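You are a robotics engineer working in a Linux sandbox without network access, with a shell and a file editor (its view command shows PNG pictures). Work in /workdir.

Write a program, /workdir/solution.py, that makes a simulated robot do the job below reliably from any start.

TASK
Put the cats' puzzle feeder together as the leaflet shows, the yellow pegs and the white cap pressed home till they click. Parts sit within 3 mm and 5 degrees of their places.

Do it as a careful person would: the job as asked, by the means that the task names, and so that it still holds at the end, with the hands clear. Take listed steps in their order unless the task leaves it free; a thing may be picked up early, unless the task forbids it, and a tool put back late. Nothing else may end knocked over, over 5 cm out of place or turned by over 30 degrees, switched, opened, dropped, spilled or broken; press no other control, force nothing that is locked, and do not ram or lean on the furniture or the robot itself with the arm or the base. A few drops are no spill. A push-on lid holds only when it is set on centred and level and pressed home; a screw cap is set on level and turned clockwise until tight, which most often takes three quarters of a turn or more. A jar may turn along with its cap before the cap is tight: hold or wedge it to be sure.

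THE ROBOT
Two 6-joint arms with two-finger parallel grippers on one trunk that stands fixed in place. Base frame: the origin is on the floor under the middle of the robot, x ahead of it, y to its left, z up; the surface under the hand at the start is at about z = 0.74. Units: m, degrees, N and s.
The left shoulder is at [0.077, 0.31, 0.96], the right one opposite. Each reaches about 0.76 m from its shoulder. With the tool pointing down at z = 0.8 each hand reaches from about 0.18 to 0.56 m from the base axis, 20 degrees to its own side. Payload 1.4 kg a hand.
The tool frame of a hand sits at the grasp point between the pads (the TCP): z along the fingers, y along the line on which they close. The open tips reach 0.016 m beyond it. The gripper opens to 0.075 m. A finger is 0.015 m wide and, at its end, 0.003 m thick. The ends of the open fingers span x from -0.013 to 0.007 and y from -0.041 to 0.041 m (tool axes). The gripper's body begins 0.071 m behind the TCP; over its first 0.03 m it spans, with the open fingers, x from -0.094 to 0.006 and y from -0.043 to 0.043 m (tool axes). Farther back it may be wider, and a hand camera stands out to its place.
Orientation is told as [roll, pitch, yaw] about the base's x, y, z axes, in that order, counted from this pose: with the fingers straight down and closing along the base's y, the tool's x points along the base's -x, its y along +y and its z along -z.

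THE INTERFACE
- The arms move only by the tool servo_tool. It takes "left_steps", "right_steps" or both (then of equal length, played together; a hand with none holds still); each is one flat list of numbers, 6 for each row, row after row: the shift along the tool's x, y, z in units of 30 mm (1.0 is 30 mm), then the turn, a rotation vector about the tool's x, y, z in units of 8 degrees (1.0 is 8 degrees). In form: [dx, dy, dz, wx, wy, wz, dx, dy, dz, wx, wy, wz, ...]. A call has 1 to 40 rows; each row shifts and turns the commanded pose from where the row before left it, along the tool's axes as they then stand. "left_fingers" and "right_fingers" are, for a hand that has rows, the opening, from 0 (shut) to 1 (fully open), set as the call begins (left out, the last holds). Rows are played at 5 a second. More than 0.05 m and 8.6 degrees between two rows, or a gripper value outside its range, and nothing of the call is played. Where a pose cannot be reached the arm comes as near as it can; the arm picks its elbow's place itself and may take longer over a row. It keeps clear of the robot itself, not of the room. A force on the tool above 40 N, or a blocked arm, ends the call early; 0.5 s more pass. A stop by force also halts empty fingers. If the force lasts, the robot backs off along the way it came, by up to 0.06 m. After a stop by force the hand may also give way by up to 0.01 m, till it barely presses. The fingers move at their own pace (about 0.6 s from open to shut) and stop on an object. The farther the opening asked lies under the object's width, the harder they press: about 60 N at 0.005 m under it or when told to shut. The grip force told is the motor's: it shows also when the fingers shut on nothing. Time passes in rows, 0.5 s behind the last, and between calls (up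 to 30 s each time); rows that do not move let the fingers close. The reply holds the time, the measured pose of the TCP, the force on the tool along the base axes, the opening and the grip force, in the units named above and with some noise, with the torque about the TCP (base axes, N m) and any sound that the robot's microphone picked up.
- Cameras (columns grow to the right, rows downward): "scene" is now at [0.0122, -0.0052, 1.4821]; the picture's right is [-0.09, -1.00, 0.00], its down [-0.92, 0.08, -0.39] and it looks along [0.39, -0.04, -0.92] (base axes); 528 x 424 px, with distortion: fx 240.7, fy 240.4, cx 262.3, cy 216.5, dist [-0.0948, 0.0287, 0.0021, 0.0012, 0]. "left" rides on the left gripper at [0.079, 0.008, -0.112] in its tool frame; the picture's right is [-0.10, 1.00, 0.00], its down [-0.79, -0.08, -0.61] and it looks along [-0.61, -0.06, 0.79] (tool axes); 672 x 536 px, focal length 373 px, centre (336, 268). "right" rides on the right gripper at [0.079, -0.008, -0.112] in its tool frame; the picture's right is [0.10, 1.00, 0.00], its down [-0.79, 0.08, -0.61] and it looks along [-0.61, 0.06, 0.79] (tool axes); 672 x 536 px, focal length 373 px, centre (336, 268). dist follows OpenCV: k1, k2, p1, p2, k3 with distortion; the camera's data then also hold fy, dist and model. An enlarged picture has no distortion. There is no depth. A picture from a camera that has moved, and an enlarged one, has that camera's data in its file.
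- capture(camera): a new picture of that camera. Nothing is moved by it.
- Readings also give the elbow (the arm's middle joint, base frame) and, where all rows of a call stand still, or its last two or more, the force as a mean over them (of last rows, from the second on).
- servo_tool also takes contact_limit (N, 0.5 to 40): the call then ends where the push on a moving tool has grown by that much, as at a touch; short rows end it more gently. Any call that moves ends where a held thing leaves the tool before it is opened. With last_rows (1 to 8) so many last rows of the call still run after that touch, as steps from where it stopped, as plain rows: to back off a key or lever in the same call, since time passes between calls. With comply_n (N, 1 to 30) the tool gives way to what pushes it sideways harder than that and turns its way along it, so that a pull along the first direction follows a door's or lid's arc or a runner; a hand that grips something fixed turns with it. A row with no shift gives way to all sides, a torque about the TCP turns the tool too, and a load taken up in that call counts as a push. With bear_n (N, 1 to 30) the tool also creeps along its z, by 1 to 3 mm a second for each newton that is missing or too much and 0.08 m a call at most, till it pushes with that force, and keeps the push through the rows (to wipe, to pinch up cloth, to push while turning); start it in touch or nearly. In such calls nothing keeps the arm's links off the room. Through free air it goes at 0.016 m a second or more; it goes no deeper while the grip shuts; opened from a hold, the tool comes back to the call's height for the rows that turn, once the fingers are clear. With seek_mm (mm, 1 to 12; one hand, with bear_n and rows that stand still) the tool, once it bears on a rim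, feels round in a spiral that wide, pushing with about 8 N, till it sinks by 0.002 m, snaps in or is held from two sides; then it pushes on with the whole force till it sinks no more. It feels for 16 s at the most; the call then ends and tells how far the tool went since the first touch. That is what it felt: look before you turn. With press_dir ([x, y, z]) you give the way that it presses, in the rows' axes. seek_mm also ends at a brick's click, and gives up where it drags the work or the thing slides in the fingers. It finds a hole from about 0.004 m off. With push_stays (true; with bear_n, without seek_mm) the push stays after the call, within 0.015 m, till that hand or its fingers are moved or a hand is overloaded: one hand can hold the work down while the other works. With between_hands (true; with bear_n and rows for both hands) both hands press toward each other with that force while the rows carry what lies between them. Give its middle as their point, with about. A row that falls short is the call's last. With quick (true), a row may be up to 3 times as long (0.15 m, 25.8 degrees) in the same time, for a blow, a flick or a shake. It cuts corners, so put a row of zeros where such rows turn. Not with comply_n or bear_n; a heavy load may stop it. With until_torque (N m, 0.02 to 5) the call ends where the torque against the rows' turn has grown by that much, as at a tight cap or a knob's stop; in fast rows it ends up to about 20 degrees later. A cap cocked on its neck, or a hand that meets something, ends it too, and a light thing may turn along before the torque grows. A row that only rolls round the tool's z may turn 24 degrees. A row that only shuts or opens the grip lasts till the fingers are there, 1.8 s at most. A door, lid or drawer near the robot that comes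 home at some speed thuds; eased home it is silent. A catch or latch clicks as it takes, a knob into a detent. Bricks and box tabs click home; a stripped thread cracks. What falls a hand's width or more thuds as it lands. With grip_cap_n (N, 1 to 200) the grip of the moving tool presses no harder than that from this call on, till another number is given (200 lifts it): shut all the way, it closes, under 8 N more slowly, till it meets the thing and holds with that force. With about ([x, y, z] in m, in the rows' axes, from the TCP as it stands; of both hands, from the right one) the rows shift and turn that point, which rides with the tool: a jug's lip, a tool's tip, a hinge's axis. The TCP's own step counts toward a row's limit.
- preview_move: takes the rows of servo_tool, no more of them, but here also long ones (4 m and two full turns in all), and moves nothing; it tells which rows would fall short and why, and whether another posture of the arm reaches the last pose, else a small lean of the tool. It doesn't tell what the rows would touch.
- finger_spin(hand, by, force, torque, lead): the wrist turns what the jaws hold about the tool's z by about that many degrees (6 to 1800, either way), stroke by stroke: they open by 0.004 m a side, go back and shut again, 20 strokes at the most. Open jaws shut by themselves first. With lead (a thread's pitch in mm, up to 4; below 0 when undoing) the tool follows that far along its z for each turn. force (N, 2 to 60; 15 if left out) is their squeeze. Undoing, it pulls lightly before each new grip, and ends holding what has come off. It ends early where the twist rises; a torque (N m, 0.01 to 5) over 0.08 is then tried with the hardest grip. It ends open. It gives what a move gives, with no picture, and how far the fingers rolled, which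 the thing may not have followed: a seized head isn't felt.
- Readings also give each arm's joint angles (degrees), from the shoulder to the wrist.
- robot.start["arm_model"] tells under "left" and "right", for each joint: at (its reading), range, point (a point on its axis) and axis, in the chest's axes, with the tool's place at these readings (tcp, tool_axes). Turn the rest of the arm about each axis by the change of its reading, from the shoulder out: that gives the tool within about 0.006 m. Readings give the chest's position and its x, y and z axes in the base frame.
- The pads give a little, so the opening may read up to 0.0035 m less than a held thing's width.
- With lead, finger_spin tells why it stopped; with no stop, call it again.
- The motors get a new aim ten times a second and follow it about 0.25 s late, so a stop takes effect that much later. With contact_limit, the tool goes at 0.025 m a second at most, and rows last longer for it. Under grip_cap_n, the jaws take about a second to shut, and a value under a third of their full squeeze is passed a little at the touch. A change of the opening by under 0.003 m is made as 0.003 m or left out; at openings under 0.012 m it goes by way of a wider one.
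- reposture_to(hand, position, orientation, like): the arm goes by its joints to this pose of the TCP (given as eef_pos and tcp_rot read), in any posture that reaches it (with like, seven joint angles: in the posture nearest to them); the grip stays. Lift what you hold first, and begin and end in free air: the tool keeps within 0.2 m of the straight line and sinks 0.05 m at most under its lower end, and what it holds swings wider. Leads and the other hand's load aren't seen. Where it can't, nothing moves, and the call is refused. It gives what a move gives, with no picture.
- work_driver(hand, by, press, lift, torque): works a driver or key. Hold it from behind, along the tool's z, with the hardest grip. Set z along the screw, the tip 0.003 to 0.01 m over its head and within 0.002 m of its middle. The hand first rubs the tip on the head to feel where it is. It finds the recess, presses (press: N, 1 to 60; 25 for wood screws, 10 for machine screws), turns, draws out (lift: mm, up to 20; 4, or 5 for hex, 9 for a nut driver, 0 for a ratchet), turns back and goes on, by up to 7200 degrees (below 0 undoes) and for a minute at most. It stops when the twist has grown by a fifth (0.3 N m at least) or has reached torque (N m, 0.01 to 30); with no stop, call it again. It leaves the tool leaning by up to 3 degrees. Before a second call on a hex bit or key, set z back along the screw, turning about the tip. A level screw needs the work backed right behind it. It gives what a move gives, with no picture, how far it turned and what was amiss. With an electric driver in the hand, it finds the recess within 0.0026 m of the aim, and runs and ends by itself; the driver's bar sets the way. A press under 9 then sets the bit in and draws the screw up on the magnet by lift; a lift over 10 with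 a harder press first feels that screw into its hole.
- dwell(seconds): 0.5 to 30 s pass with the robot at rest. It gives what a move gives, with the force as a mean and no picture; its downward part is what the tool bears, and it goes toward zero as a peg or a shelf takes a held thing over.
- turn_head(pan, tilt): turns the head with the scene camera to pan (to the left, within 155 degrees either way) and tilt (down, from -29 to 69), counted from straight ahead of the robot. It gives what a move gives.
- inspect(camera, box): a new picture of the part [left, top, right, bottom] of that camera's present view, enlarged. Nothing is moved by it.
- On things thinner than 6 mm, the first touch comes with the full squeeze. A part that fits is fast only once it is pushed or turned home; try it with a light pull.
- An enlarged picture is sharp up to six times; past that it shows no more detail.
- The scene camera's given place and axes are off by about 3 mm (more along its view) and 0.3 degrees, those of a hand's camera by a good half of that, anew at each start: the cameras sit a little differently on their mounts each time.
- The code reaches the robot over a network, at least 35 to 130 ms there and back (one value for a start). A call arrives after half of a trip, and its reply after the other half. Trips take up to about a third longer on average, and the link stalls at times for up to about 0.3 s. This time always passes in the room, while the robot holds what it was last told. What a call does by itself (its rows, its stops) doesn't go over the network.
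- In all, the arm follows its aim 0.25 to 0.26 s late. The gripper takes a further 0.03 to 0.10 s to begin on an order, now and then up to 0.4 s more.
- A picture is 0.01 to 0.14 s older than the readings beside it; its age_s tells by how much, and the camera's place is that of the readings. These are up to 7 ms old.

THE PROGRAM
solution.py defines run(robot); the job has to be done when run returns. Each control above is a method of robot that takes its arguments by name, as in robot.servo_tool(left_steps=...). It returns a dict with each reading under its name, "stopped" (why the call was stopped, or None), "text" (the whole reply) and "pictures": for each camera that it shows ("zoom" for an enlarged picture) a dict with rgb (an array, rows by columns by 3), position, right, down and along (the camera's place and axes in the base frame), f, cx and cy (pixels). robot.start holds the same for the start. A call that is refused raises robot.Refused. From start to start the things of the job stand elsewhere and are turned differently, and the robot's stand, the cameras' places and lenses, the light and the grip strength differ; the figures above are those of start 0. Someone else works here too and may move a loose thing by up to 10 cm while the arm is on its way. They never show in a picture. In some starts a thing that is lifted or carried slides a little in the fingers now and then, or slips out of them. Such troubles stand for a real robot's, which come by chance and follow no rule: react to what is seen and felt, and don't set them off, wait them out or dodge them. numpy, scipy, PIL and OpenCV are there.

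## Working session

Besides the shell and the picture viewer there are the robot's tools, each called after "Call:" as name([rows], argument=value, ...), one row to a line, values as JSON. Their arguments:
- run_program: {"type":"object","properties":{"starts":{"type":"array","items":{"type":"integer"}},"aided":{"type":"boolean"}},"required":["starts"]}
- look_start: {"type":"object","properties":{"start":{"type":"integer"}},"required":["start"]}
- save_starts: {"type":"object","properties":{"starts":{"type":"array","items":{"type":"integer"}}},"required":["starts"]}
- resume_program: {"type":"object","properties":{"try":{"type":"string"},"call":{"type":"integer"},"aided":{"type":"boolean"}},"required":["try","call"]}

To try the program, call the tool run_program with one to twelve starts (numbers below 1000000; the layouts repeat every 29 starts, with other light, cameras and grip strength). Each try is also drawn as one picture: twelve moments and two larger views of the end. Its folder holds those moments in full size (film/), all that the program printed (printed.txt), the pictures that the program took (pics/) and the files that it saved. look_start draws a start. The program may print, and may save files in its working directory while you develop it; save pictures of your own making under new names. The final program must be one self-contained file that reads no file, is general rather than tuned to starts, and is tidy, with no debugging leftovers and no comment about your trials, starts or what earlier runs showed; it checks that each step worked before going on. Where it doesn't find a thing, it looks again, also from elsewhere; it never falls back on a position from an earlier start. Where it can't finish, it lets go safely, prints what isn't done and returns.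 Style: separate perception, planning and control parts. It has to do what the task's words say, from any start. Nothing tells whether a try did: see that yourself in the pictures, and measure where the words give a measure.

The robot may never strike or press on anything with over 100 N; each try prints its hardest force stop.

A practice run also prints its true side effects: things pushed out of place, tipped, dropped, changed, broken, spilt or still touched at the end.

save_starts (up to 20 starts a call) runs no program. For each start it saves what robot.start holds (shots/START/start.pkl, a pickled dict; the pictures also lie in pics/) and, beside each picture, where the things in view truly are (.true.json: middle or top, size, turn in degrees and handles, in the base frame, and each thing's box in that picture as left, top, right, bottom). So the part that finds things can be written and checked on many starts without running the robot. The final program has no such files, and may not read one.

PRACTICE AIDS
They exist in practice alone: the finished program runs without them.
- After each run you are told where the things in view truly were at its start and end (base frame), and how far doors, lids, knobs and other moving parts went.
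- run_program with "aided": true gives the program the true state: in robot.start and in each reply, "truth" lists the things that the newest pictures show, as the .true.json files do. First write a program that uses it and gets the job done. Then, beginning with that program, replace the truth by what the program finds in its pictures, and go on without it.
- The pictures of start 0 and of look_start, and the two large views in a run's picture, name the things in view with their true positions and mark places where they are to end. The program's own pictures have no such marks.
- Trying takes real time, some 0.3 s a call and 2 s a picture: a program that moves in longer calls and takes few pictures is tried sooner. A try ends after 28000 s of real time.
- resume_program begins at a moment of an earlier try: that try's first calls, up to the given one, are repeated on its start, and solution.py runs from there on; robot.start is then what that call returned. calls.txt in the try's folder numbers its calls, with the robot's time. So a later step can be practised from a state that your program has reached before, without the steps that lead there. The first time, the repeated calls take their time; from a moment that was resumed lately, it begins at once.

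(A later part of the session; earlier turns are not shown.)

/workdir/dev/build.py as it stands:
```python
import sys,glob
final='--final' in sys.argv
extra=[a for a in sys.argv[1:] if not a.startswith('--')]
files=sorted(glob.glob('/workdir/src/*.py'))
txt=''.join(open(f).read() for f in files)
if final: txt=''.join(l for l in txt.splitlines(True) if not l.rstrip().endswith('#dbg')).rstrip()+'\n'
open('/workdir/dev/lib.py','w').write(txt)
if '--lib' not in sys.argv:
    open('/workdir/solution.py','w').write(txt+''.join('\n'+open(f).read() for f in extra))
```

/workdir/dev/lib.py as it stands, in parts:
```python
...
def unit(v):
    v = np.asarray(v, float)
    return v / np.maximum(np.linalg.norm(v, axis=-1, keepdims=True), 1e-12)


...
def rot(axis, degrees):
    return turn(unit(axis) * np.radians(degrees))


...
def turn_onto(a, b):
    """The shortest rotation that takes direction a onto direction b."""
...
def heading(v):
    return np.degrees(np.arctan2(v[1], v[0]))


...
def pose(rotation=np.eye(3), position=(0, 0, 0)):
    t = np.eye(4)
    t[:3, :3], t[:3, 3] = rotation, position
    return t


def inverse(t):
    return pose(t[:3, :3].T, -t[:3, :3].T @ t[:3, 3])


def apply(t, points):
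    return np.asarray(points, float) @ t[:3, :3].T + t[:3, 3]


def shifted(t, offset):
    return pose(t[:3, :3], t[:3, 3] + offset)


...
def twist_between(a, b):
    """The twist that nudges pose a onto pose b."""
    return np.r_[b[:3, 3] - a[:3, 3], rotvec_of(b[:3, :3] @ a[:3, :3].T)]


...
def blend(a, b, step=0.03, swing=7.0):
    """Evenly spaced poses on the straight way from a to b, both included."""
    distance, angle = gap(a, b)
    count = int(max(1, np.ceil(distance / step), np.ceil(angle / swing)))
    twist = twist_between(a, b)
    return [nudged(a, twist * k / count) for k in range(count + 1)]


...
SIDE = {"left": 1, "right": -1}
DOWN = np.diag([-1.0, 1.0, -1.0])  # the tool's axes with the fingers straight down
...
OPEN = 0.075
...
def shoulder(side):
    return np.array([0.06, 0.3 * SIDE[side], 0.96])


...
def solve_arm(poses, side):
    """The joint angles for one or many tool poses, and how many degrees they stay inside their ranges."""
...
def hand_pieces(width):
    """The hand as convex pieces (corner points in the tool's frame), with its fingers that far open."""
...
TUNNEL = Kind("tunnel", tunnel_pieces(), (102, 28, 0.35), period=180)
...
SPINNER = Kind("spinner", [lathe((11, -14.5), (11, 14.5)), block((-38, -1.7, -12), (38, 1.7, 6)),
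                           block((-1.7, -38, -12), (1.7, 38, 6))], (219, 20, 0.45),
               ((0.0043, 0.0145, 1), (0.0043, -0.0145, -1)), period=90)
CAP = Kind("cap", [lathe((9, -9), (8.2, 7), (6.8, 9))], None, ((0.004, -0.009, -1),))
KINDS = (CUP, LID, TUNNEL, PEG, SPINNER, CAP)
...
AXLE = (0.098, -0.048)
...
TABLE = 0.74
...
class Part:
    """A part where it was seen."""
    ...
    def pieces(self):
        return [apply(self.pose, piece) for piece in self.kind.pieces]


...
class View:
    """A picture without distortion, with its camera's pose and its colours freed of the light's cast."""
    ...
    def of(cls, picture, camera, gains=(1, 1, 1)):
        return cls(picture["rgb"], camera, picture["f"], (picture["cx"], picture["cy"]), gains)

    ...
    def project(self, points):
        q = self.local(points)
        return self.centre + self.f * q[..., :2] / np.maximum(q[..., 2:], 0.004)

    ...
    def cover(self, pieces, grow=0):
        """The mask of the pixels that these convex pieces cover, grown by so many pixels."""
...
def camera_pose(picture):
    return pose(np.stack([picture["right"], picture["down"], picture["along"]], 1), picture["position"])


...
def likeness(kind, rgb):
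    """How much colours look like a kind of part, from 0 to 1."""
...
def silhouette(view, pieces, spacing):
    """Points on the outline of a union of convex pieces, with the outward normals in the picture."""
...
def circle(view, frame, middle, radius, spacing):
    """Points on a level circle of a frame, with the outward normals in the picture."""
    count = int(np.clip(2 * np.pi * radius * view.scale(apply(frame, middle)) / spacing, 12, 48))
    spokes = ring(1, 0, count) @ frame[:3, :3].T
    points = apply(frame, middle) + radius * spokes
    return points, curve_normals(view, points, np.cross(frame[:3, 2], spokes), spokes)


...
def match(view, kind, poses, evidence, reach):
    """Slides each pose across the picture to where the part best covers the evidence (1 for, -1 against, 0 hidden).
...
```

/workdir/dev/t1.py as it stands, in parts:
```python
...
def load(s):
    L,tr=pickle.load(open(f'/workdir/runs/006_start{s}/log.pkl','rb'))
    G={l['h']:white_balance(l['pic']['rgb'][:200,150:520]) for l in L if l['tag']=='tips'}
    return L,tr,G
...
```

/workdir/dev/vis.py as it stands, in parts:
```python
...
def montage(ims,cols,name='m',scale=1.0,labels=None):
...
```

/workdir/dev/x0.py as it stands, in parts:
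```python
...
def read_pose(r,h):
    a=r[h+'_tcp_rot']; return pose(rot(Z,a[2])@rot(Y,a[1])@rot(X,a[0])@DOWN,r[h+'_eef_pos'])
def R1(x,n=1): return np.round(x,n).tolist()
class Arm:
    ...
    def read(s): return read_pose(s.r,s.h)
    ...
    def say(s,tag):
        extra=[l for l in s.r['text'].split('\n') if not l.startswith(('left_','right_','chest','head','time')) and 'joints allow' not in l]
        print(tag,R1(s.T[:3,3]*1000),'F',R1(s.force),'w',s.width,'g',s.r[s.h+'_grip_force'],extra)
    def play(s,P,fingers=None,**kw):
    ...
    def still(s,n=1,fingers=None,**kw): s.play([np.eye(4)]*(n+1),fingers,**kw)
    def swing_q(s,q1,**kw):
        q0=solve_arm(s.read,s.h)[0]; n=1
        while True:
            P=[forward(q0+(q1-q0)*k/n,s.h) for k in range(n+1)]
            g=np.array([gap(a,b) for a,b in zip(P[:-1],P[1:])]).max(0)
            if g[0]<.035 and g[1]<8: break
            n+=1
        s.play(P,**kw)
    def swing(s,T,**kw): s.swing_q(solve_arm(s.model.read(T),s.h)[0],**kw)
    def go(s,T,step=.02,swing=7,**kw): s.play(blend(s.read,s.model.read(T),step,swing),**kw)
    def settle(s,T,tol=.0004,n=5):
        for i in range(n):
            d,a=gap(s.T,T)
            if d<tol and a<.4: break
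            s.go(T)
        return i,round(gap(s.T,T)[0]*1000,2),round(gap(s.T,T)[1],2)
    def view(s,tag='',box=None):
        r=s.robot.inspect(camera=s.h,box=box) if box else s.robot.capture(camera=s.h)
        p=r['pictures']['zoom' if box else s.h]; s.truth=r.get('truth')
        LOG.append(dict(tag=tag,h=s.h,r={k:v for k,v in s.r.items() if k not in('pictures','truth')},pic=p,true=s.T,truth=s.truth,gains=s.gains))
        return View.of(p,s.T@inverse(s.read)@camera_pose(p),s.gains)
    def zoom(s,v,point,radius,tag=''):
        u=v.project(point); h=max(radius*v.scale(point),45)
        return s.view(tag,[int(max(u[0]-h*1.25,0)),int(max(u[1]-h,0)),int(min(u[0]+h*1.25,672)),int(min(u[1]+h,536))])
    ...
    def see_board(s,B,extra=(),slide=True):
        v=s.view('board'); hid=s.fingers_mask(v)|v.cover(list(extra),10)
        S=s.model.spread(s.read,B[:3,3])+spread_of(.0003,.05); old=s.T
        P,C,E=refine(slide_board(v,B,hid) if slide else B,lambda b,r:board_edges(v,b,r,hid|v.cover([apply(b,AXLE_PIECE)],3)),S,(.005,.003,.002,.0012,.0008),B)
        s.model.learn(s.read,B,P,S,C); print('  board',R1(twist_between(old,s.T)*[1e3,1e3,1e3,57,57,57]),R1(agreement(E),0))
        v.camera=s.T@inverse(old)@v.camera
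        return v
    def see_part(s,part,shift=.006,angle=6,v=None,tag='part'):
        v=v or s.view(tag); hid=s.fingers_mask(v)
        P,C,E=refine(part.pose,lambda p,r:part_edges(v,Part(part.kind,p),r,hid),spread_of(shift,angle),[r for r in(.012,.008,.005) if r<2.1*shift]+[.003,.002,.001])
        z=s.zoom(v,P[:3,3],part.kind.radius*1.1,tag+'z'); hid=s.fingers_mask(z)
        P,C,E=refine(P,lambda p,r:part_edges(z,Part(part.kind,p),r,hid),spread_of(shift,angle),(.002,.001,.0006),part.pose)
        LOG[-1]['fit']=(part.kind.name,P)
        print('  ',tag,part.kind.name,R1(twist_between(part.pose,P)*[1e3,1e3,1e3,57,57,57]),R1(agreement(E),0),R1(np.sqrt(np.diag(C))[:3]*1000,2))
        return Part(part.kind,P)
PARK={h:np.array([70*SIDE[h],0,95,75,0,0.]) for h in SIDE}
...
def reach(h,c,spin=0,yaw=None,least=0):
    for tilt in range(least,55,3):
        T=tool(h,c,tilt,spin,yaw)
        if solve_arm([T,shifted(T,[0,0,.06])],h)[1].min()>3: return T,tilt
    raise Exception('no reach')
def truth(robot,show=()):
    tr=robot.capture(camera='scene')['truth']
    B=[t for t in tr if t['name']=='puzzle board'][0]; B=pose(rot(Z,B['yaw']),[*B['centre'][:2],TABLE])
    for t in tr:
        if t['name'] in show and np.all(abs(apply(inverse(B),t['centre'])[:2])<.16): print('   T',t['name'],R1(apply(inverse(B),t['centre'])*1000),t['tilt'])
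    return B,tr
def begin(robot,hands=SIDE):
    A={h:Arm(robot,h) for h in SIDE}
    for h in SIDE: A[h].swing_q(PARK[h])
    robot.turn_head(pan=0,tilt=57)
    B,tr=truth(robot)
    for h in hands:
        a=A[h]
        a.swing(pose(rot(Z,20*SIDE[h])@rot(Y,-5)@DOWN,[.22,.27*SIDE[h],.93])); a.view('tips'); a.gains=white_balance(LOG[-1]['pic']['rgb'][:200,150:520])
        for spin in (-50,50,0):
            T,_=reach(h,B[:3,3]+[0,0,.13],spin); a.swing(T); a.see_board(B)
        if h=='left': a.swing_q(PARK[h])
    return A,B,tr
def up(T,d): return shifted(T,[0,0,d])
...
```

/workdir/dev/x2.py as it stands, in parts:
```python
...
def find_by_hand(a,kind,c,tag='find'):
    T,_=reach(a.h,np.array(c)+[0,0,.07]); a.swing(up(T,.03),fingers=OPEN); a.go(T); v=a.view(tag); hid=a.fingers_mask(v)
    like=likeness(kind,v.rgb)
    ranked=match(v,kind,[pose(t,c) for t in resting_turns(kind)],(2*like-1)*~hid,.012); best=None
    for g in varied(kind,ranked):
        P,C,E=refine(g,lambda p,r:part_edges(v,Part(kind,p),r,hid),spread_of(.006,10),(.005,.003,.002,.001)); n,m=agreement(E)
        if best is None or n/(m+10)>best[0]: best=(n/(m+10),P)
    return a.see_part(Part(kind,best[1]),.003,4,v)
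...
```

```bash
cd /workdir && cat > dev/s1.py <<'E'
from t1 import *
import glob
def show(run,tags,cols=4,sc=.55,n=None):
    L=pickle.load(open(glob.glob(f'/workdir/runs/{run}*')[0]+'/log.pkl','rb')); ims=[];lab=[]
    for i,l in enumerate(L):
        if l['tag'] not in tags: continue
        v=View.of(l['pic'],l['true']@inverse(read_pose(l['r'],l['h']))@camera_pose(l['pic']),l['gains']); im=l['pic']['rgb'].copy()
        if 'fit' in l:
            k=[k for k in KINDS if k.name==l['fit'][0]][0]
            for p in v.project(silhouette(v,Part(k,l['fit'][1]).pieces(),8)[0]): cv2.circle(im,tuple(int(round(x)) for x in p),2,(255,0,0),-1)
        m=v.cover([apply(l['true'],p) for p in hand_pieces(l['r'][l['h']+'_grip_width'])])
        cv2.drawContours(im,cv2.findContours(np.uint8(m),cv2.RETR_LIST,cv2.CHAIN_APPROX_NONE)[0],-1,(0,255,255),1)
        ims.append(cv2.resize(im,None,fx=672/im.shape[1],fy=672/im.shape[1])); lab.append(f"{i} {l['tag']} {l['h']}")
    montage(ims[:n],cols,scale=sc,labels=lab)
if __name__=='__main__': show(sys.argv[1],sys.argv[2].split(','))
E
cd dev; python3 s1.py 008 partz,heldz,offeredz,offered; cd ..; cat > dev/x3.py <<'E'
def main(robot):
    A,B,tr=begin(robot,['left']); a=A['left']
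    for c,spin in (([.4,.05,.88],0),([.45,-.02,.88],60),([.3,.1,.88],-50)):
        T,_=reach('left',c,spin); e=lambda dz=0:R1(twist_between(up(T,dz),a.T)[:3]*1000)
        a.swing(up(T,.05)); print('swing',e(.05)); a.go(up(T,.03)); o=[e(.03)]; a.r=robot.dwell(seconds=1); o.append(e(.03)); print('  at 30, dwell',o)
        for step in (.004,.01):
            a.go(up(T,.012),step=step); o=[e(.012)]; a.go(T,step=step); o.append(e()); a.still(2); o.append(e()); print('  two legs',step,o)
            a.go(up(T,.05)); a.go(up(T,.03))
        o=[]
        for k in range(8): a.play([a.read,up(a.read,-.003)]); o.append(e(.027-.003*k))
        print('  open 3mm',o); o=[]
        for k in range(8): a.play([a.read,shifted(a.read,[.001*(1 if k<4 else -1),0,0])]); o.append(e(.006))
        print('  x steps',o); o=[]
        for k in range(8): a.play([a.read,shifted(a.read,[0,.001*(1 if k<4 else -1),0])]); o.append(e(.006))
        print('  y steps',o)
    c=apply(B,(*AXLE,.040)); h=min(SIDE,key=lambda h:np.linalg.norm(c-shoulder(h))); a.swing_q(PARK['left']); a=A[h]
    T,_=reach(h,c+[0,0,.005]); a.swing(up(T,.1),fingers=.05); a.see_board(B); a.go(up(T,.05)); a.see_board(B); a.go(T); a.still(6,0.); a.say('axle')
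    for k in range(1,7): a.go(shifted(T,[-.03*k,0,0]),step=.01); a.say('drag')
    a.still(3,.05); a.go(up(a.T,.1)); a.swing_q(PARK[h]); truth(robot)
E
python3 dev/build.py dev/x0.py dev/x1b.py dev/x3.py
```

```text
(no output)
```

View /workdir/v/m.png

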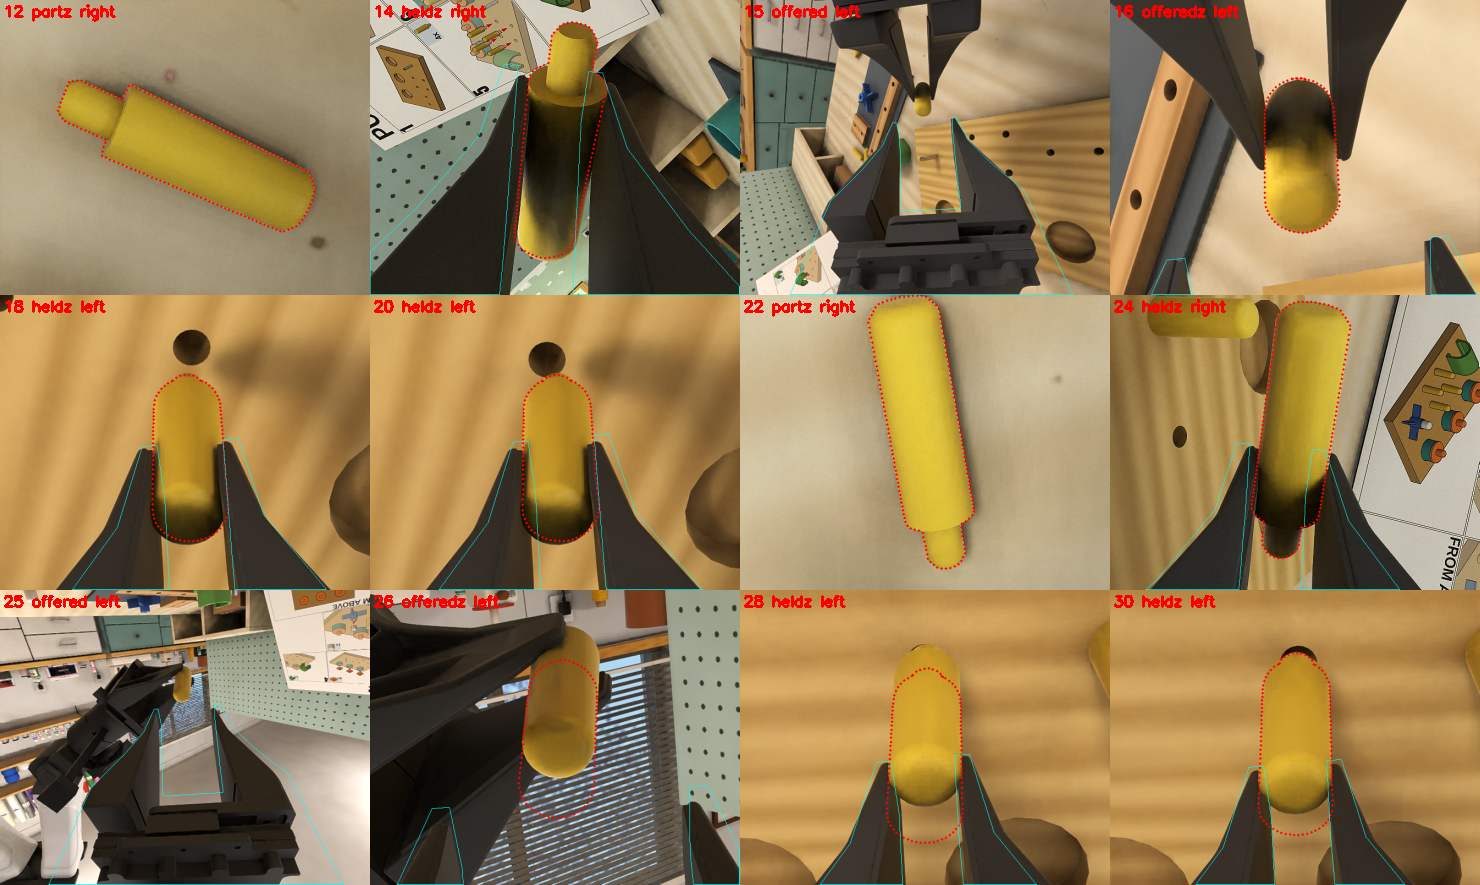

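Call:
run_program(starts=[4], aided=true)

```text
start 4: the program ran to its end; ended at 176 s after 141 calls; force stops 0; side effects: none; picture: runs/009_start4/film.png
truly, at the start (base frame, m): puzzle board middle [0.508, 0.083, 0.773], turned -52.0 degrees; treat cup middle [0.247, 0.261, 0.758], turned 166.0 degrees; cup lid middle [0.4, 0.384, 0.76], turned -166.0 degrees; treat cup middle [0.532, 0.345, 0.764], turned -53.0 degrees; cup lid middle [0.532, 0.465, 0.758], turned -35.0 degrees; cup lid middle [0.634, 0.44, 0.76], turned 141.0 degrees; paw tunnel middle [0.564, -0.151, 0.768], turned 176.0 degrees; paddle spinner middle [0.515, -0.32, 0.76], turned -45.0 degrees; puzzle peg middle [0.348, -0.232, 0.748], turned 155.0 degrees; puzzle peg middle [0.689, -0.31, 0.747], turned -177.0 degrees; puzzle peg middle [0.424, -0.434, 0.748], turned -96.0 degrees; puzzle peg middle [0.66, -0.256, 0.752], turned 46.0 degrees; axle cap middle [0.306, -0.323, 0.749], turned -24.0 degrees; cup board middle [0.53, 0.375, 0.743], turned -90.0 degrees; spinner board middle [0.53, -0.285, 0.75], turned -90.0 degrees
truly, at the end (base frame, m): puzzle board middle [0.394, 0.073, 0.773], turned -90.0 degrees; treat cup middle [0.247, 0.261, 0.758], turned 166.0 degrees; cup lid middle [0.4, 0.384, 0.76], turned -166.0 degrees; treat cup middle [0.532, 0.345, 0.764], turned -53.0 degrees; cup lid middle [0.532, 0.465, 0.758], turned -35.0 degrees; treat cup middle [0.613, 0.335, 0.764], turned -90.0 degrees; cup lid middle [0.634, 0.44, 0.76], turned 141.0 degrees; paw tunnel middle [0.564, -0.151, 0.768], turned 176.0 degrees; paddle spinner middle [0.515, -0.32, 0.76], turned -45.0 degrees; puzzle peg middle [0.348, -0.232, 0.748], turned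 155.0 degrees; puzzle peg middle [0.689, -0.31, 0.747], turned -177.0 degrees; puzzle peg middle [0.424, -0.434, 0.748], turned -96.0 degrees; puzzle peg middle [0.66, -0.256, 0.752], turned 46.0 degrees; axle cap middle [0.306, -0.323, 0.749], turned -24.0 degrees
[[0.6, -0.6, 5.9], [0.4, -0.7, 0.9], [0.3, -0.7, 0.9]]
  open 3mm [[1.5, -1.2, 6.0], [1.6, -0.5, 5.2], [1.4, -0.7, 4.9], [2.5, -2.0, 6.0], [2.4, -2.0, 5.8], [1.3, -1.3, 3.8], [2.1, -1.4, 5.0], [1.7, -1.7, 4.5]]
  x steps [[2.1, -1.4, 4.0], [3.5, -1.7, 4.2], [3.9, -1.9, 4.7], [5.8, -2.8, 4.5], [4.0, -2.1, 2.3], [4.0, -2.1, 2.3], [2.7, -1.8, 0.9], [1.2, -1.2, 0.4]]
  y steps [[1.5, -0.7, 0.4], [1.6, 0.2, 1.0], [1.6, 0.7, -0.1], [1.4, 2.4, 0.0], [1.1, 2.0, 0.0], [0.6, 1.4, 0.1], [1.7, -0.4, 2.0], [2.4, -1.2, 3.1]]
swing [-0.7, -2.0, 0.5]
  at 30, dwell [[0.4, 2.0, -2.6], [0.2, 1.9, -2.9]]
  two legs 0.004 [[-1.0, 0.4, -1.0], [0.8, -0.9, 4.9], [0.8, -0.9, 4.9]]
  two legs 0.01 [[0.4, -1.4, 0.8], [-0.7, 0.7, -2.6], [-0.7, 0.8, -2.7]]
  open 3mm [[-2.0, -0.9, -3.2], [-1.2, -0.5, -0.9], [1.0, -0.1, 0.6], [1.0, 0.3, -0.2], [-1.3, 0.8, -4.6], [-0.3, -0.1, -3.6], [-1.9, -0.8, -4.9], [-0.2, -0.7, -1.8]]
  x steps [[0.4, -0.5, -1.7], [1.8, -0.9, -1.2], [2.1, -0.5, -1.2], [3.6, -0.4, -0.6], [3.9, -0.4, -0.4], [2.2, -0.0, -3.2], [2.0, -0.1, -3.2], [0.8, 0.3, -4.4]]
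  y steps [[-0.5, 0.2, -5.2], [0.3, 1.6, -4.9], [-0.6, 2.5, -4.9], [-1.0, 3.5, -5.0], [-1.3, 3.2, -5.4], [0.2, 1.5, -3.2], [0.2, 1.4, -3.1], [1.6, -0.9, -1.1]]
swing [-1.0, -0.2, -1.3]
  at 30, dwell [[-0.7, 1.2, 1.7], [-1.0, 1.2, 1.3]]
  two legs 0.004 [[0.8, -2.2, 0.3], [-0.6, 0.7, -0.0], [-0.6, 0.8, -0.0]]
  two legs 0.01 [[-0.4, -0.4, 1.4], [0.8, -0.4, 0.2], [0.3, -0.1, -0.2]]
  open 3mm [[-0.0, -1.1, 3.0], [0.5, -0.2, 3.1], [0.5, -0.9, 3.3], [0.3, -0.2, 3.1], [0.2, -0.2, 3.3], [0.0, 0.1, 2.2], [0.1, -0.5, 3.1], [0.3, -0.5, 2.5]]
  x steps [[0.7, 0.0, 2.5], [1.2, 0.0, 1.9], [2.7, -0.4, 1.3], [3.8, -1.3, 1.9], [3.7, -1.7, 2.0], [3.5, -1.2, 1.8], [2.1, -0.2, 0.3], [0.2, -0.2, -0.1]]
  y steps [[1.2, 0.9, -0.5], [-0.5, 1.9, -0.5], [-0.6, 2.1, -0.4], [-0.0, 2.6, -0.3], [-0.0, 2.6, -0.4], [-0.9, 1.7, -0.3], [-0.4, 2.2, -0.2], [1.1, -0.3, 1.4]]
  board [-6.4, -11.6, -16.3, -0.2, 3.3, 1.1] [201.0, 244.0]
  board [9.1, 2.6, 7.8, 0.4, -0.7, -0.0] [253.0, 290.0]
axle [526.4, -26.2, 777.6] F [-2.4, -2.2, 0.4] w 0.0077 g 59.7 []
drag [513.2, -33.0, 779.4] F [11.7, 2.9, -1.6] w 0.0077 g 59.9 []
drag [464.1, -35.3, 780.1] F [-2.6, -6.6, -2.5] w 0.0077 g 59.9 []
drag [434.3, -30.1, 780.9] F [5.4, -1.7, -4.6] w 0.0077 g 60.3 []
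drag [403.7, -22.6, 781.1] F [3.1, -0.8, -3.1] w 0.0075 g 60.7 []
drag [378.6, -18.6, 782.0] F [6.6, 5.8, -8.2] w 0.0075 g 60.4 []
drag [349.5, -18.7, 786.0] F [2.6, 3.1, -6.2] w 0.0077 g 60.5 []
```

```bash
cd /workdir && cut -c1-260 $(ls -d runs/*_start4 | tail -1)/printed.txt | tail -n +4 | head -18
```

```text
swing [-2.4, -1.5, 0.0]
  at 30, dwell [[0.8, -0.5, 1.5], [0.6, -0.6, 1.7]]
  two legs 0.004 [[1.0, -0.2, -1.6], [-0.9, 1.3, -1.6], [-0.9, 1.3, -1.6]]
  two legs 0.01 [[0.6, -0.6, 5.9], [0.4, -0.7, 0.9], [0.3, -0.7, 0.9]]
  open 3mm [[1.5, -1.2, 6.0], [1.6, -0.5, 5.2], [1.4, -0.7, 4.9], [2.5, -2.0, 6.0], [2.4, -2.0, 5.8], [1.3, -1.3, 3.8], [2.1, -1.4, 5.0], [1.7, -1.7, 4.5]]
  x steps [[2.1, -1.4, 4.0], [3.5, -1.7, 4.2], [3.9, -1.9, 4.7], [5.8, -2.8, 4.5], [4.0, -2.1, 2.3], [4.0, -2.1, 2.3], [2.7, -1.8, 0.9], [1.2, -1.2, 0.4]]
  y steps [[1.5, -0.7, 0.4], [1.6, 0.2, 1.0], [1.6, 0.7, -0.1], [1.4, 2.4, 0.0], [1.1, 2.0, 0.0], [0.6, 1.4, 0.1], [1.7, -0.4, 2.0], [2.4, -1.2, 3.1]]
swing [-0.7, -2.0, 0.5]
  at 30, dwell [[0.4, 2.0, -2.6], [0.2, 1.9, -2.9]]
  two legs 0.004 [[-1.0, 0.4, -1.0], [0.8, -0.9, 4.9], [0.8, -0.9, 4.9]]
  two legs 0.01 [[0.4, -1.4, 0.8], [-0.7, 0.7, -2.6], [-0.7, 0.8, -2.7]]
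  open 3mm [[-2.0, -0.9, -3.2], [-1.2, -0.5, -0.9], [1.0, -0.1, 0.6], [1.0, 0.3, -0.2], [-1.3, 0.8, -4.6], [-0.3, -0.1, -3.6], [-1.9, -0.8, -4.9], [-0.2, -0.7, -1.8]]
  x steps [[0.4, -0.5, -1.7], [1.8, -0.9, -1.2], [2.1, -0.5, -1.2], [3.6, -0.4, -0.6], [3.9, -0.4, -0.4], [2.2, -0.0, -3.2], [2.0, -0.1, -3.2], [0.8, 0.3, -4.4]]
  y steps [[-0.5, 0.2, -5.2], [0.3, 1.6, -4.9], [-0.6, 2.5, -4.9], [-1.0, 3.5, -5.0], [-1.3, 3.2, -5.4], [0.2, 1.5, -3.2], [0.2, 1.4, -3.1], [1.6, -0.9, -1.1]]
swing [-1.0, -0.2, -1.3]
  at 30, dwell [[-0.7, 1.2, 1.7], [-1.0, 1.2, 1.3]]
  two legs 0.004 [[0.8, -2.2, 0.3], [-0.6, 0.7, -0.0], [-0.6, 0.8, -0.0]]
  two legs 0.01 [[-0.4, -0.4, 1.4], [0.8, -0.4, 0.2], [0.3, -0.1, -0.2]]
```

```bash
cd /workdir
python3 - <<'E'
s=open('dev/x2.py').read()
open('dev/x2b.py','w').write(s[:s.index('def main')])
s=open('dev/x0.py').read()
s=s.replace("        if h=='left': a.swing_q(PARK[h])","        a.swing_q(PARK[h])")
open('dev/x0.py','w').write(s)
E
cat > dev/x4.py <<'E'
def insert(a,kind,held,B,target,entry,off,force,seated=()):
    if kind.period: c=[target@pose(rot(Z,y)) for y in range(0,360,kind.period)]
    else: c=[pose(rot(Z,y),target[:3,3]) for y in range(0,360,10)]
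    q,m=solve_arm([up(t@inverse(held),entry+.04) for t in c],a.h); tgt=c[int(np.argmax(np.minimum(m,8)-.02*abs(q[:,5])))]
    a.swing(up(tgt@inverse(held),entry+.07)); a.go(up(tgt@inverse(held),entry+.02))
    for i in range(2):
        v=a.see_board(B,list(seated)+Part(kind,a.T@held).pieces(),slide=i==0)
        if kind is not CAP: held=inverse(a.T)@a.see_part(Part(kind,a.T@held),.002,3,v,'held').pose
        else: a.zoom(v,(a.T@held)[:3,3],.03,'heldz')
        if not kind.period: P=a.T@held; tgt=pose(turn_onto(P[:3,2],Z)@P[:3,:3],tgt[:3,3])
        a.go(up(shifted(tgt@inverse(held),off),entry+(.012 if i==0 else .006)))
    def state(tag): a.say(tag+' '+str(R1(((a.T@held)[:3,3]-tgt[:3,3])*1000)))
    state('above '+kind.name); t0=a.r['time']
    a.still(10,bear_n=force,seek_mm=5,press_dir=R1(-a.T[2,:3],4)); state('seek %.1fs'%(a.r['time']-t0))
    v=a.view('in'); a.zoom(v,tgt[:3,3],.04,'inz')
    a.still(4,min(a.width+.012,OPEN)); a.go(up(a.T,.07)); v=a.view('out'); a.zoom(v,tgt[:3,3],.04,'outz')
def drag(A,B,robot):
    for it in range(2):
        d=np.array([.37,0,TABLE])-B[:3,3]; print('board',R1(B[:3,3]*1000),round(heading(B[:3,0])))
        if np.linalg.norm(d)<.03: break
        c=B[:3,3]+unit(d)*.015+[0,0,.022+.016]; h='left' if c[1]>0 else 'right'; a=A[h]
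        T,_=reach(h,c); a.swing(up(T,.08),fingers=.01); a.see_board(B); a.go(up(T,.008)); a.still(5,bear_n=18,press_dir=R1(-a.T[2,:3],4)); a.say('on')
        a.play(blend(a.read,shifted(a.read,d),.008),bear_n=18,press_dir=R1(-a.T[2,:3],4)); a.say('drag')
        a.go(up(a.T,.1)); a.swing_q(PARK[h]); B,tr=truth(robot)
    print('board',R1(B[:3,3]*1000),round(heading(B[:3,0])))
    return B,tr
def take(a,p,G,width):
    a.go(G@pose(position=[0,0,-.04]),fingers=width); a.settle(G@pose(position=[0,0,-.015]),.001,2); a.go(G,step=.005); a.settle(G,.001,3); a.still(6,0.); a.say('grip'); held=inverse(a.T)@p.pose; a.go(up(a.T,.08)); return held
def main(robot):
    A,B,tr=begin(robot); l,r=A['left'],A['right']
    B,tr=drag(A,B,robot); get=lambda n:[t for t in tr if t['name']==n][0]
    seated=[]
    t=get('paddle spinner'); p=find_by_hand(r,SPINNER,t['centre']); G,_=reach('right',p.position+[0,0,.018],yaw=heading(p.pose[:3,0])+45)
    held=take(r,p,G,.04); insert(r,SPINNER,held,B,pose(B[:3,:3],apply(B,(*AXLE,.037))),.044,[.0025,0,0],8); r.swing_q(PARK['right']); B,tr=truth(robot,['paddle spinner'])
    t=get('axle cap'); c=np.array(t['centre']); G,_=reach('right',c+[0,0,.010]); r.swing(up(G,.09),fingers=OPEN); r.go(G@pose(position=[0,0,-.045])); v=r.view('cap'); z=r.zoom(v,c,.025,'capz')
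    ranked=match(z,CAP,[pose(position=c)],2*likeness(CAP,z.rgb)-1,.01); p=r.see_part(Part(CAP,ranked[0][1]),.002,2,v); G=shifted(G,p.position-c)
    held=take(r,p,G,.04); insert(r,CAP,held,B,pose(B[:3,:3],apply(B,(*AXLE,.064))),.011,[0,0,0],30,Part(SPINNER,pose(position=apply(B,(*AXLE,.037)))).pieces()); r.swing_q(PARK['right']); B,tr=truth(robot,['paddle spinner','axle cap'])
    t=get('paw tunnel'); p=find_by_hand(r,TUNNEL,t['centre']); print('tunnel tilt',p.tilt,t['tilt'])
    c=[p.pose@pose(rot(X,f)@rot(Z,s)@DOWN,[0,0,.004]) for f in range(-40,41,5) for s in (90,-90)]; m=solve_arm([up(g,.04) for g in c],'right')[1]
    G=c[int(np.argmax(np.minimum(m,5)+np.array([-g[2,2] for g in c])*3))]
    r.swing(G@pose(position=[0,0,-.07])); p2=r.see_part(p,.003,3); G=p2.pose@inverse(p.pose)@G
    held=take(r,p2,G,OPEN); insert(r,TUNNEL,held,B,pose(B[:3,:3],apply(B,(-.1,-.048,.040))),.011,[0,.002,0],10); r.swing_q(PARK['right']); B,tr=truth(robot,['paw tunnel'])
E
python3 dev/build.py dev/x0.py dev/x1b.py dev/x2b.py dev/x4.py
```

```text
(no output)
```

Call:
run_program(starts=[1,0], aided=true)

```text
start 1: the program ran to its end; ended at 222 s after 126 calls; force stops 0; side effects: none; picture: runs/010_start1/film.png
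truly, at the start (base frame, m): puzzle board middle [0.45, 0.035, 0.773], turned -47.0 degrees; treat cup middle [0.274, 0.274, 0.758], turned -152.0 degrees; cup lid middle [0.397, 0.378, 0.759], turned -155.0 degrees; treat cup middle [0.517, 0.371, 0.764], turned 96.0 degrees; cup lid middle [0.487, 0.513, 0.754], turned -71.0 degrees; cup lid middle [0.59, 0.507, 0.754], turned -155.0 degrees; paw tunnel middle [0.572, -0.199, 0.77], turned -80.0 degrees; paddle spinner middle [0.522, -0.377, 0.76], turned -100.0 degrees; puzzle peg middle [0.369, -0.238, 0.747], turned 3.0 degrees; puzzle peg middle [0.652, -0.28, 0.753], turned -125.0 degrees; puzzle peg middle [0.519, -0.291, 0.753], turned -145.0 degrees; puzzle peg middle [0.61, -0.285, 0.753], turned -93.0 degrees; axle cap middle [0.372, -0.313, 0.749], turned 29.0 degrees; cup board middle [0.53, 0.375, 0.743], turned -90.0 degrees; spinner board middle [0.541, -0.299, 0.75], turned -87.0 degrees
truly, at the end (base frame, m): puzzle board middle [0.45, 0.034, 0.773], turned -47.0 degrees; treat cup middle [0.274, 0.274, 0.758], turned -152.0 degrees; cup lid middle [0.397, 0.378, 0.759], turned -155.0 degrees; treat cup middle [0.517, 0.371, 0.764], turned 96.0 degrees; cup lid middle [0.487, 0.513, 0.754], turned -71.0 degrees; treat cup middle [0.613, 0.335, 0.764], turned -90.0 degrees; cup lid middle [0.59, 0.507, 0.754], turned -155.0 degrees; paw tunnel middle [0.379, 0.067, 0.793], turned 3.0 degrees; paddle spinner middle [0.482, -0.069, 0.78], turned -132.0 degrees; puzzle peg middle [0.369, -0.238, 0.747], turned 3.0 degrees; puzzle peg middle [0.652, -0.28, 0.754], turned -124.0 degrees; puzzle peg middle [0.519, -0.291, 0.754], turned -144.0 degrees; puzzle peg middle [0.61, -0.285, 0.753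], turned -93.0 degrees; axle cap middle [0.472, -0.04, 0.775], turned 51.0 degrees
.1, -0.8, 1.2, -0.4] [144.0, 210.0] [0.26, 0.06, 0.63]
grip [518.3, -383.9, 767.2] F [2.0, -0.5, 0.9] w 0.0208 g 54.3 []
  board [-0.5, 2.3, 0.6, 0.1, 0.2, 0.2] [91.0, 116.0]
   held spinner [2.5, -2.2, 1.7, 1.5, -0.5, -1.6] [66.0, 108.0] [0.12, 0.23, 0.44]
  board [1.3, -1.7, 0.0, -0.0, -0.0, -0.2] [86.0, 110.0]
   held spinner [-0.4, 0.1, 0.4, 0.1, -0.1, -0.0] [68.0, 110.0] [0.11, 0.25, 0.46]
above spinner [1.8, 1.1, 51.7] [482.5, -67.9, 846.3] F [-5.5, -2.9, -1.0] w 0.0208 g 53.4 []
STOP [481.1, -67.7, 791.8] F [-1.5, -1.1, 4.4] w 0.0208 g 54.1 ['the right tool went since the first touch: [-0.0006, 0.0005, -0.01]', 'stopped in row 10 (right hand): it sank and bears again, or is held from two sides; the commanded pose is now the measured one']
seek 7.0s [0.2, 0.6, -2.7] [481.1, -67.7, 791.8] F [-1.5, -1.1, 4.4] w 0.0208 g 54.1 ['the right tool went since the first touch: [-0.0006, 0.0005, -0.01]', 'stopped in row 10 (right hand): it sank and bears again, or is held from two sides; the commanded pose is now the measured one']
   T paddle spinner [97.8, -46.1, 40.0] 0
   part cap [-1.5, 0.1, 2.3, -1.0, 0.5, -0.7] [32.0, 44.0] [0.49, 0.06, 1.06]
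grip [366.7, -314.7, 757.4] F [0.1, -0.3, -0.1] w 0.0169 g 54.8 []
  board [0.1, 0.9, 0.5, -0.1, 0.2, 0.1] [134.0, 164.0]
  board [0.7, 0.1, 0.2, 0.0, -0.0, -0.0] [133.0, 163.0]
above cap [1.2, 3.0, 21.5] [483.2, -65.7, 834.7] F [5.5, 2.9, 0.5] w 0.0169 g 54.4 []
seek 18.2s [1.2, 5.2, 8.9] [482.7, -63.8, 822.1] F [-0.3, -0.8, 8.8] w 0.0169 g 53.9 ['the right tool went since the first touch: [-0.0003, 0.0009, 0.0005]']
   T paddle spinner [97.2, -46.8, 40.0] 0
   T axle cap [69.1, -34.4, 35.0] 180
   part tunnel [0.1, 0.1, 0.5, -0.1, -0.0, 0.1] [218.0, 282.0] [0.16, 0.05, 0.22]
tunnel tilt 23.10110454072995 23
   part tunnel [-0.6, 1.5, -0.1, -0.2, 0.0, 0.4] [249.0, 288.0] [0.18, 0.04, 0.23]
grip [570.3, -202.5, 765.6] F [2.4, 0.6, 0.1] w 0.0523 g 53.2 []
  board [1.4, -3.4, -4.0, -0.1, 0.1, 0.1] [275.0, 312.0]
   held tunnel [-1.3, 0.7, -1.7, -0.3, -0.4, -0.4] [111.0, 200.0] [0.13, 0.13, 0.14]
  board [0.4, -0.3, -0.2, 0.0, 0.0, -0.0] [248.0, 287.0]
   held tunnel [-0.1, -0.5, 1.0, 0.3, -0.1, 0.0] [109.0, 199.0] [0.12, 0.12, 0.1]
above tunnel [0.6, 1.6, 17.5] [348.7, 74.9, 799.5] F [-2.4, -3.5, -0.1] w 0.0523 g 54.1 []
seek 18.8s [4.0, 12.8, 9.3] [351.7, 85.8, 791.2] F [-0.2, -0.0, 8.8] w 0.0523 g 53.6 ['the right tool went since the first touch: [-0.0007, -0.0003, -0.0001]']
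   T paw tunnel [-72.6, -29.4, 53.0] 23

start 0: the program ran to its end; ended at 222 s after 127 calls; force stops 0; side effects: none; picture: runs/010_start0/film.png
truly, at the start (base frame, m): puzzle board middle [0.49, -0.049, 0.773], turned -135.0 degrees; treat cup middle [0.461, 0.209, 0.764], turned -170.0 degrees; cup lid middle [0.286, 0.275, 0.754], turned -71.0 degrees; treat cup middle [0.443, 0.411, 0.758], turned 97.0 degrees; cup lid middle [0.53, 0.317, 0.76], turned -90.0 degrees; treat cup middle [0.561, 0.416, 0.758], turned 158.0 degrees; cup lid middle [0.55, 0.248, 0.76], turned -10.0 degrees; paw tunnel middle [0.61, -0.42, 0.777], turned -90.0 degrees; paddle spinner middle [0.48, -0.457, 0.76], turned -135.0 degrees; puzzle peg middle [0.348, -0.347, 0.747], turned -165.0 degrees; puzzle peg middle [0.662, -0.327, 0.752], turned -74.0 degrees; puzzle peg middle [0.555, -0.393, 0.754], turned 95.0 degrees; puzzle peg middle [0.66, -0.359, 0.753], turned 56.0 degrees; axle cap middle [0.363, -0.426, 0.749], turned -146.0 degrees; cup board middle [0.53, 0.275, 0.743], turned -90.0 degrees; spinner board middle [0.53, -0.385, 0.75], turned -90.0 degrees
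truly, at the end (base frame, m): puzzle board middle [0.489, -0.049, 0.773], turned -135.0 degrees; treat cup middle [0.461, 0.209, 0.764], turned -170.0 degrees; cup lid middle [0.286, 0.275, 0.754], turned -71.0 degrees; treat cup middle [0.443, 0.411, 0.758], turned 97.0 degrees; cup lid middle [0.53, 0.317, 0.76], turned -90.0 degrees; treat cup middle [0.561, 0.416, 0.758], turned 158.0 degrees; cup lid middle [0.55, 0.248, 0.76], turned -10.0 degrees; paw tunnel middle [0.468, 0.012, 0.795], turned -135.0 degrees; paddle spinner middle [0.386, -0.085, 0.78], turned -45.0 degrees; puzzle peg middle [0.348, -0.347, 0.747], turned -165.0 degrees; puzzle peg middle [0.663, -0.328, 0.752], turned -73.0 degrees; puzzle peg middle [0.555, -0.394, 0.754], turned 139.0 degrees; puzzle peg middle [0.66, -0.36, 0.753], turned 57.0 degrees; axle cap middle [0.387, -0.086, 0.805], turned -86.0 degrees
 touch: [-0.0007, -0.0002, -0.0174]', 'stopped in row 10 (right hand): it sank and bears again, or is held from two sides; the commanded pose is now the measured one']
seek 7.7s [2.4, 0.1, -3.7] [383.0, -84.0, 787.8] F [-0.9, -0.1, 5.3] w 0.0212 g 59.8 ['the right tool went since the first touch: [-0.0007, -0.0002, -0.0174]', 'stopped in row 10 (right hand): it sank and bears again, or is held from two sides; the commanded pose is now the measured one']
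   T paddle spinner [98.3, -47.4, 40.0] 0
   part cap [-1.4, 0.4, 0.5, 0.7, -0.8, -0.2] [30.0, 44.0] [0.46, 0.16, 1.01]
grip [360.1, -427.8, 758.6] F [0.3, -0.4, 0.6] w 0.0168 g 60.2 []
  board [0.4, -0.4, -0.1, -0.0, -0.0, -0.0] [136.0, 187.0]
  board [-0.0, 0.5, 0.1, 0.0, -0.0, 0.0] [126.0, 172.0]
above cap [-0.7, -0.5, 15.9] [384.7, -84.8, 829.2] F [1.1, 1.0, -0.4] w 0.0168 g 59.9 []
STOP [385.1, -85.0, 814.7] F [0.6, 0.4, 9.5] w 0.0168 g 60.1 ['the right tool went since the first touch: [-0.0007, -0.0012, -0.0012]', 'heard: snap', 'stopped in row 10 (right hand): it sank and bears again, or is held from two sides; the commanded pose is now the measured one']
seek 12.1s [0.1, -0.5, 1.4] [385.1, -85.0, 814.7] F [0.6, 0.4, 9.5] w 0.0168 g 60.1 ['the right tool went since the first touch: [-0.0007, -0.0012, -0.0012]', 'heard: snap', 'stopped in row 10 (right hand): it sank and bears again, or is held from two sides; the commanded pose is now the measured one']
   T paddle spinner [98.3, -47.4, 40.0] 0
   T axle cap [98.3, -46.0, 65.0] 0
   part tunnel [0.3, 0.0, -0.1, 0.8, -0.0, 0.2] [223.0, 276.0] [0.2, 0.04, 0.23]
tunnel tilt 0.2585959466340027 0
   part tunnel [-0.8, -2.0, 0.7, 0.3, -0.0, -0.1] [184.0, 287.0] [0.26, 0.05, 0.22]
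grip [611.9, -421.1, 777.9] F [0.4, -0.1, 0.1] w 0.0522 g 59.9 []
  board [-0.1, 3.7, -0.7, 0.1, 0.2, -0.2] [218.0, 260.0]
   held tunnel [0.9, -0.2, 2.0, -0.3, 0.3, -0.5] [123.0, 184.0] [0.13, 0.13, 0.12]
  board [0.5, 0.5, 0.1, 0.0, -0.0, 0.0] [232.0, 277.0]
   held tunnel [-1.8, -0.8, -2.4, -0.3, 0.4, -0.0] [122.0, 189.0] [0.12, 0.13, 0.13]
above tunnel [-49.0, -34.1, 54.4] [478.6, 22.4, 841.3] F [2.4, 1.1, -2.3] w 0.0522 g 59.8 ['right hand out of reach, approached as far as the arm can: row 1 (row 1: joint 4 at its end (1 is at the shoulder); short by 0.016 m and 0.0 degrees)']
seek 21.1s [-52.8, -34.0, 10.6] [474.3, 22.3, 797.6] F [-0.2, 1.1, 7.5] w 0.0522 g 60.4 ['the right tool went since the first touch: [-0.0008, -0.0005, 0.0012]']
   T paw tunnel [-28.3, -58.0, 55.0] 0
```

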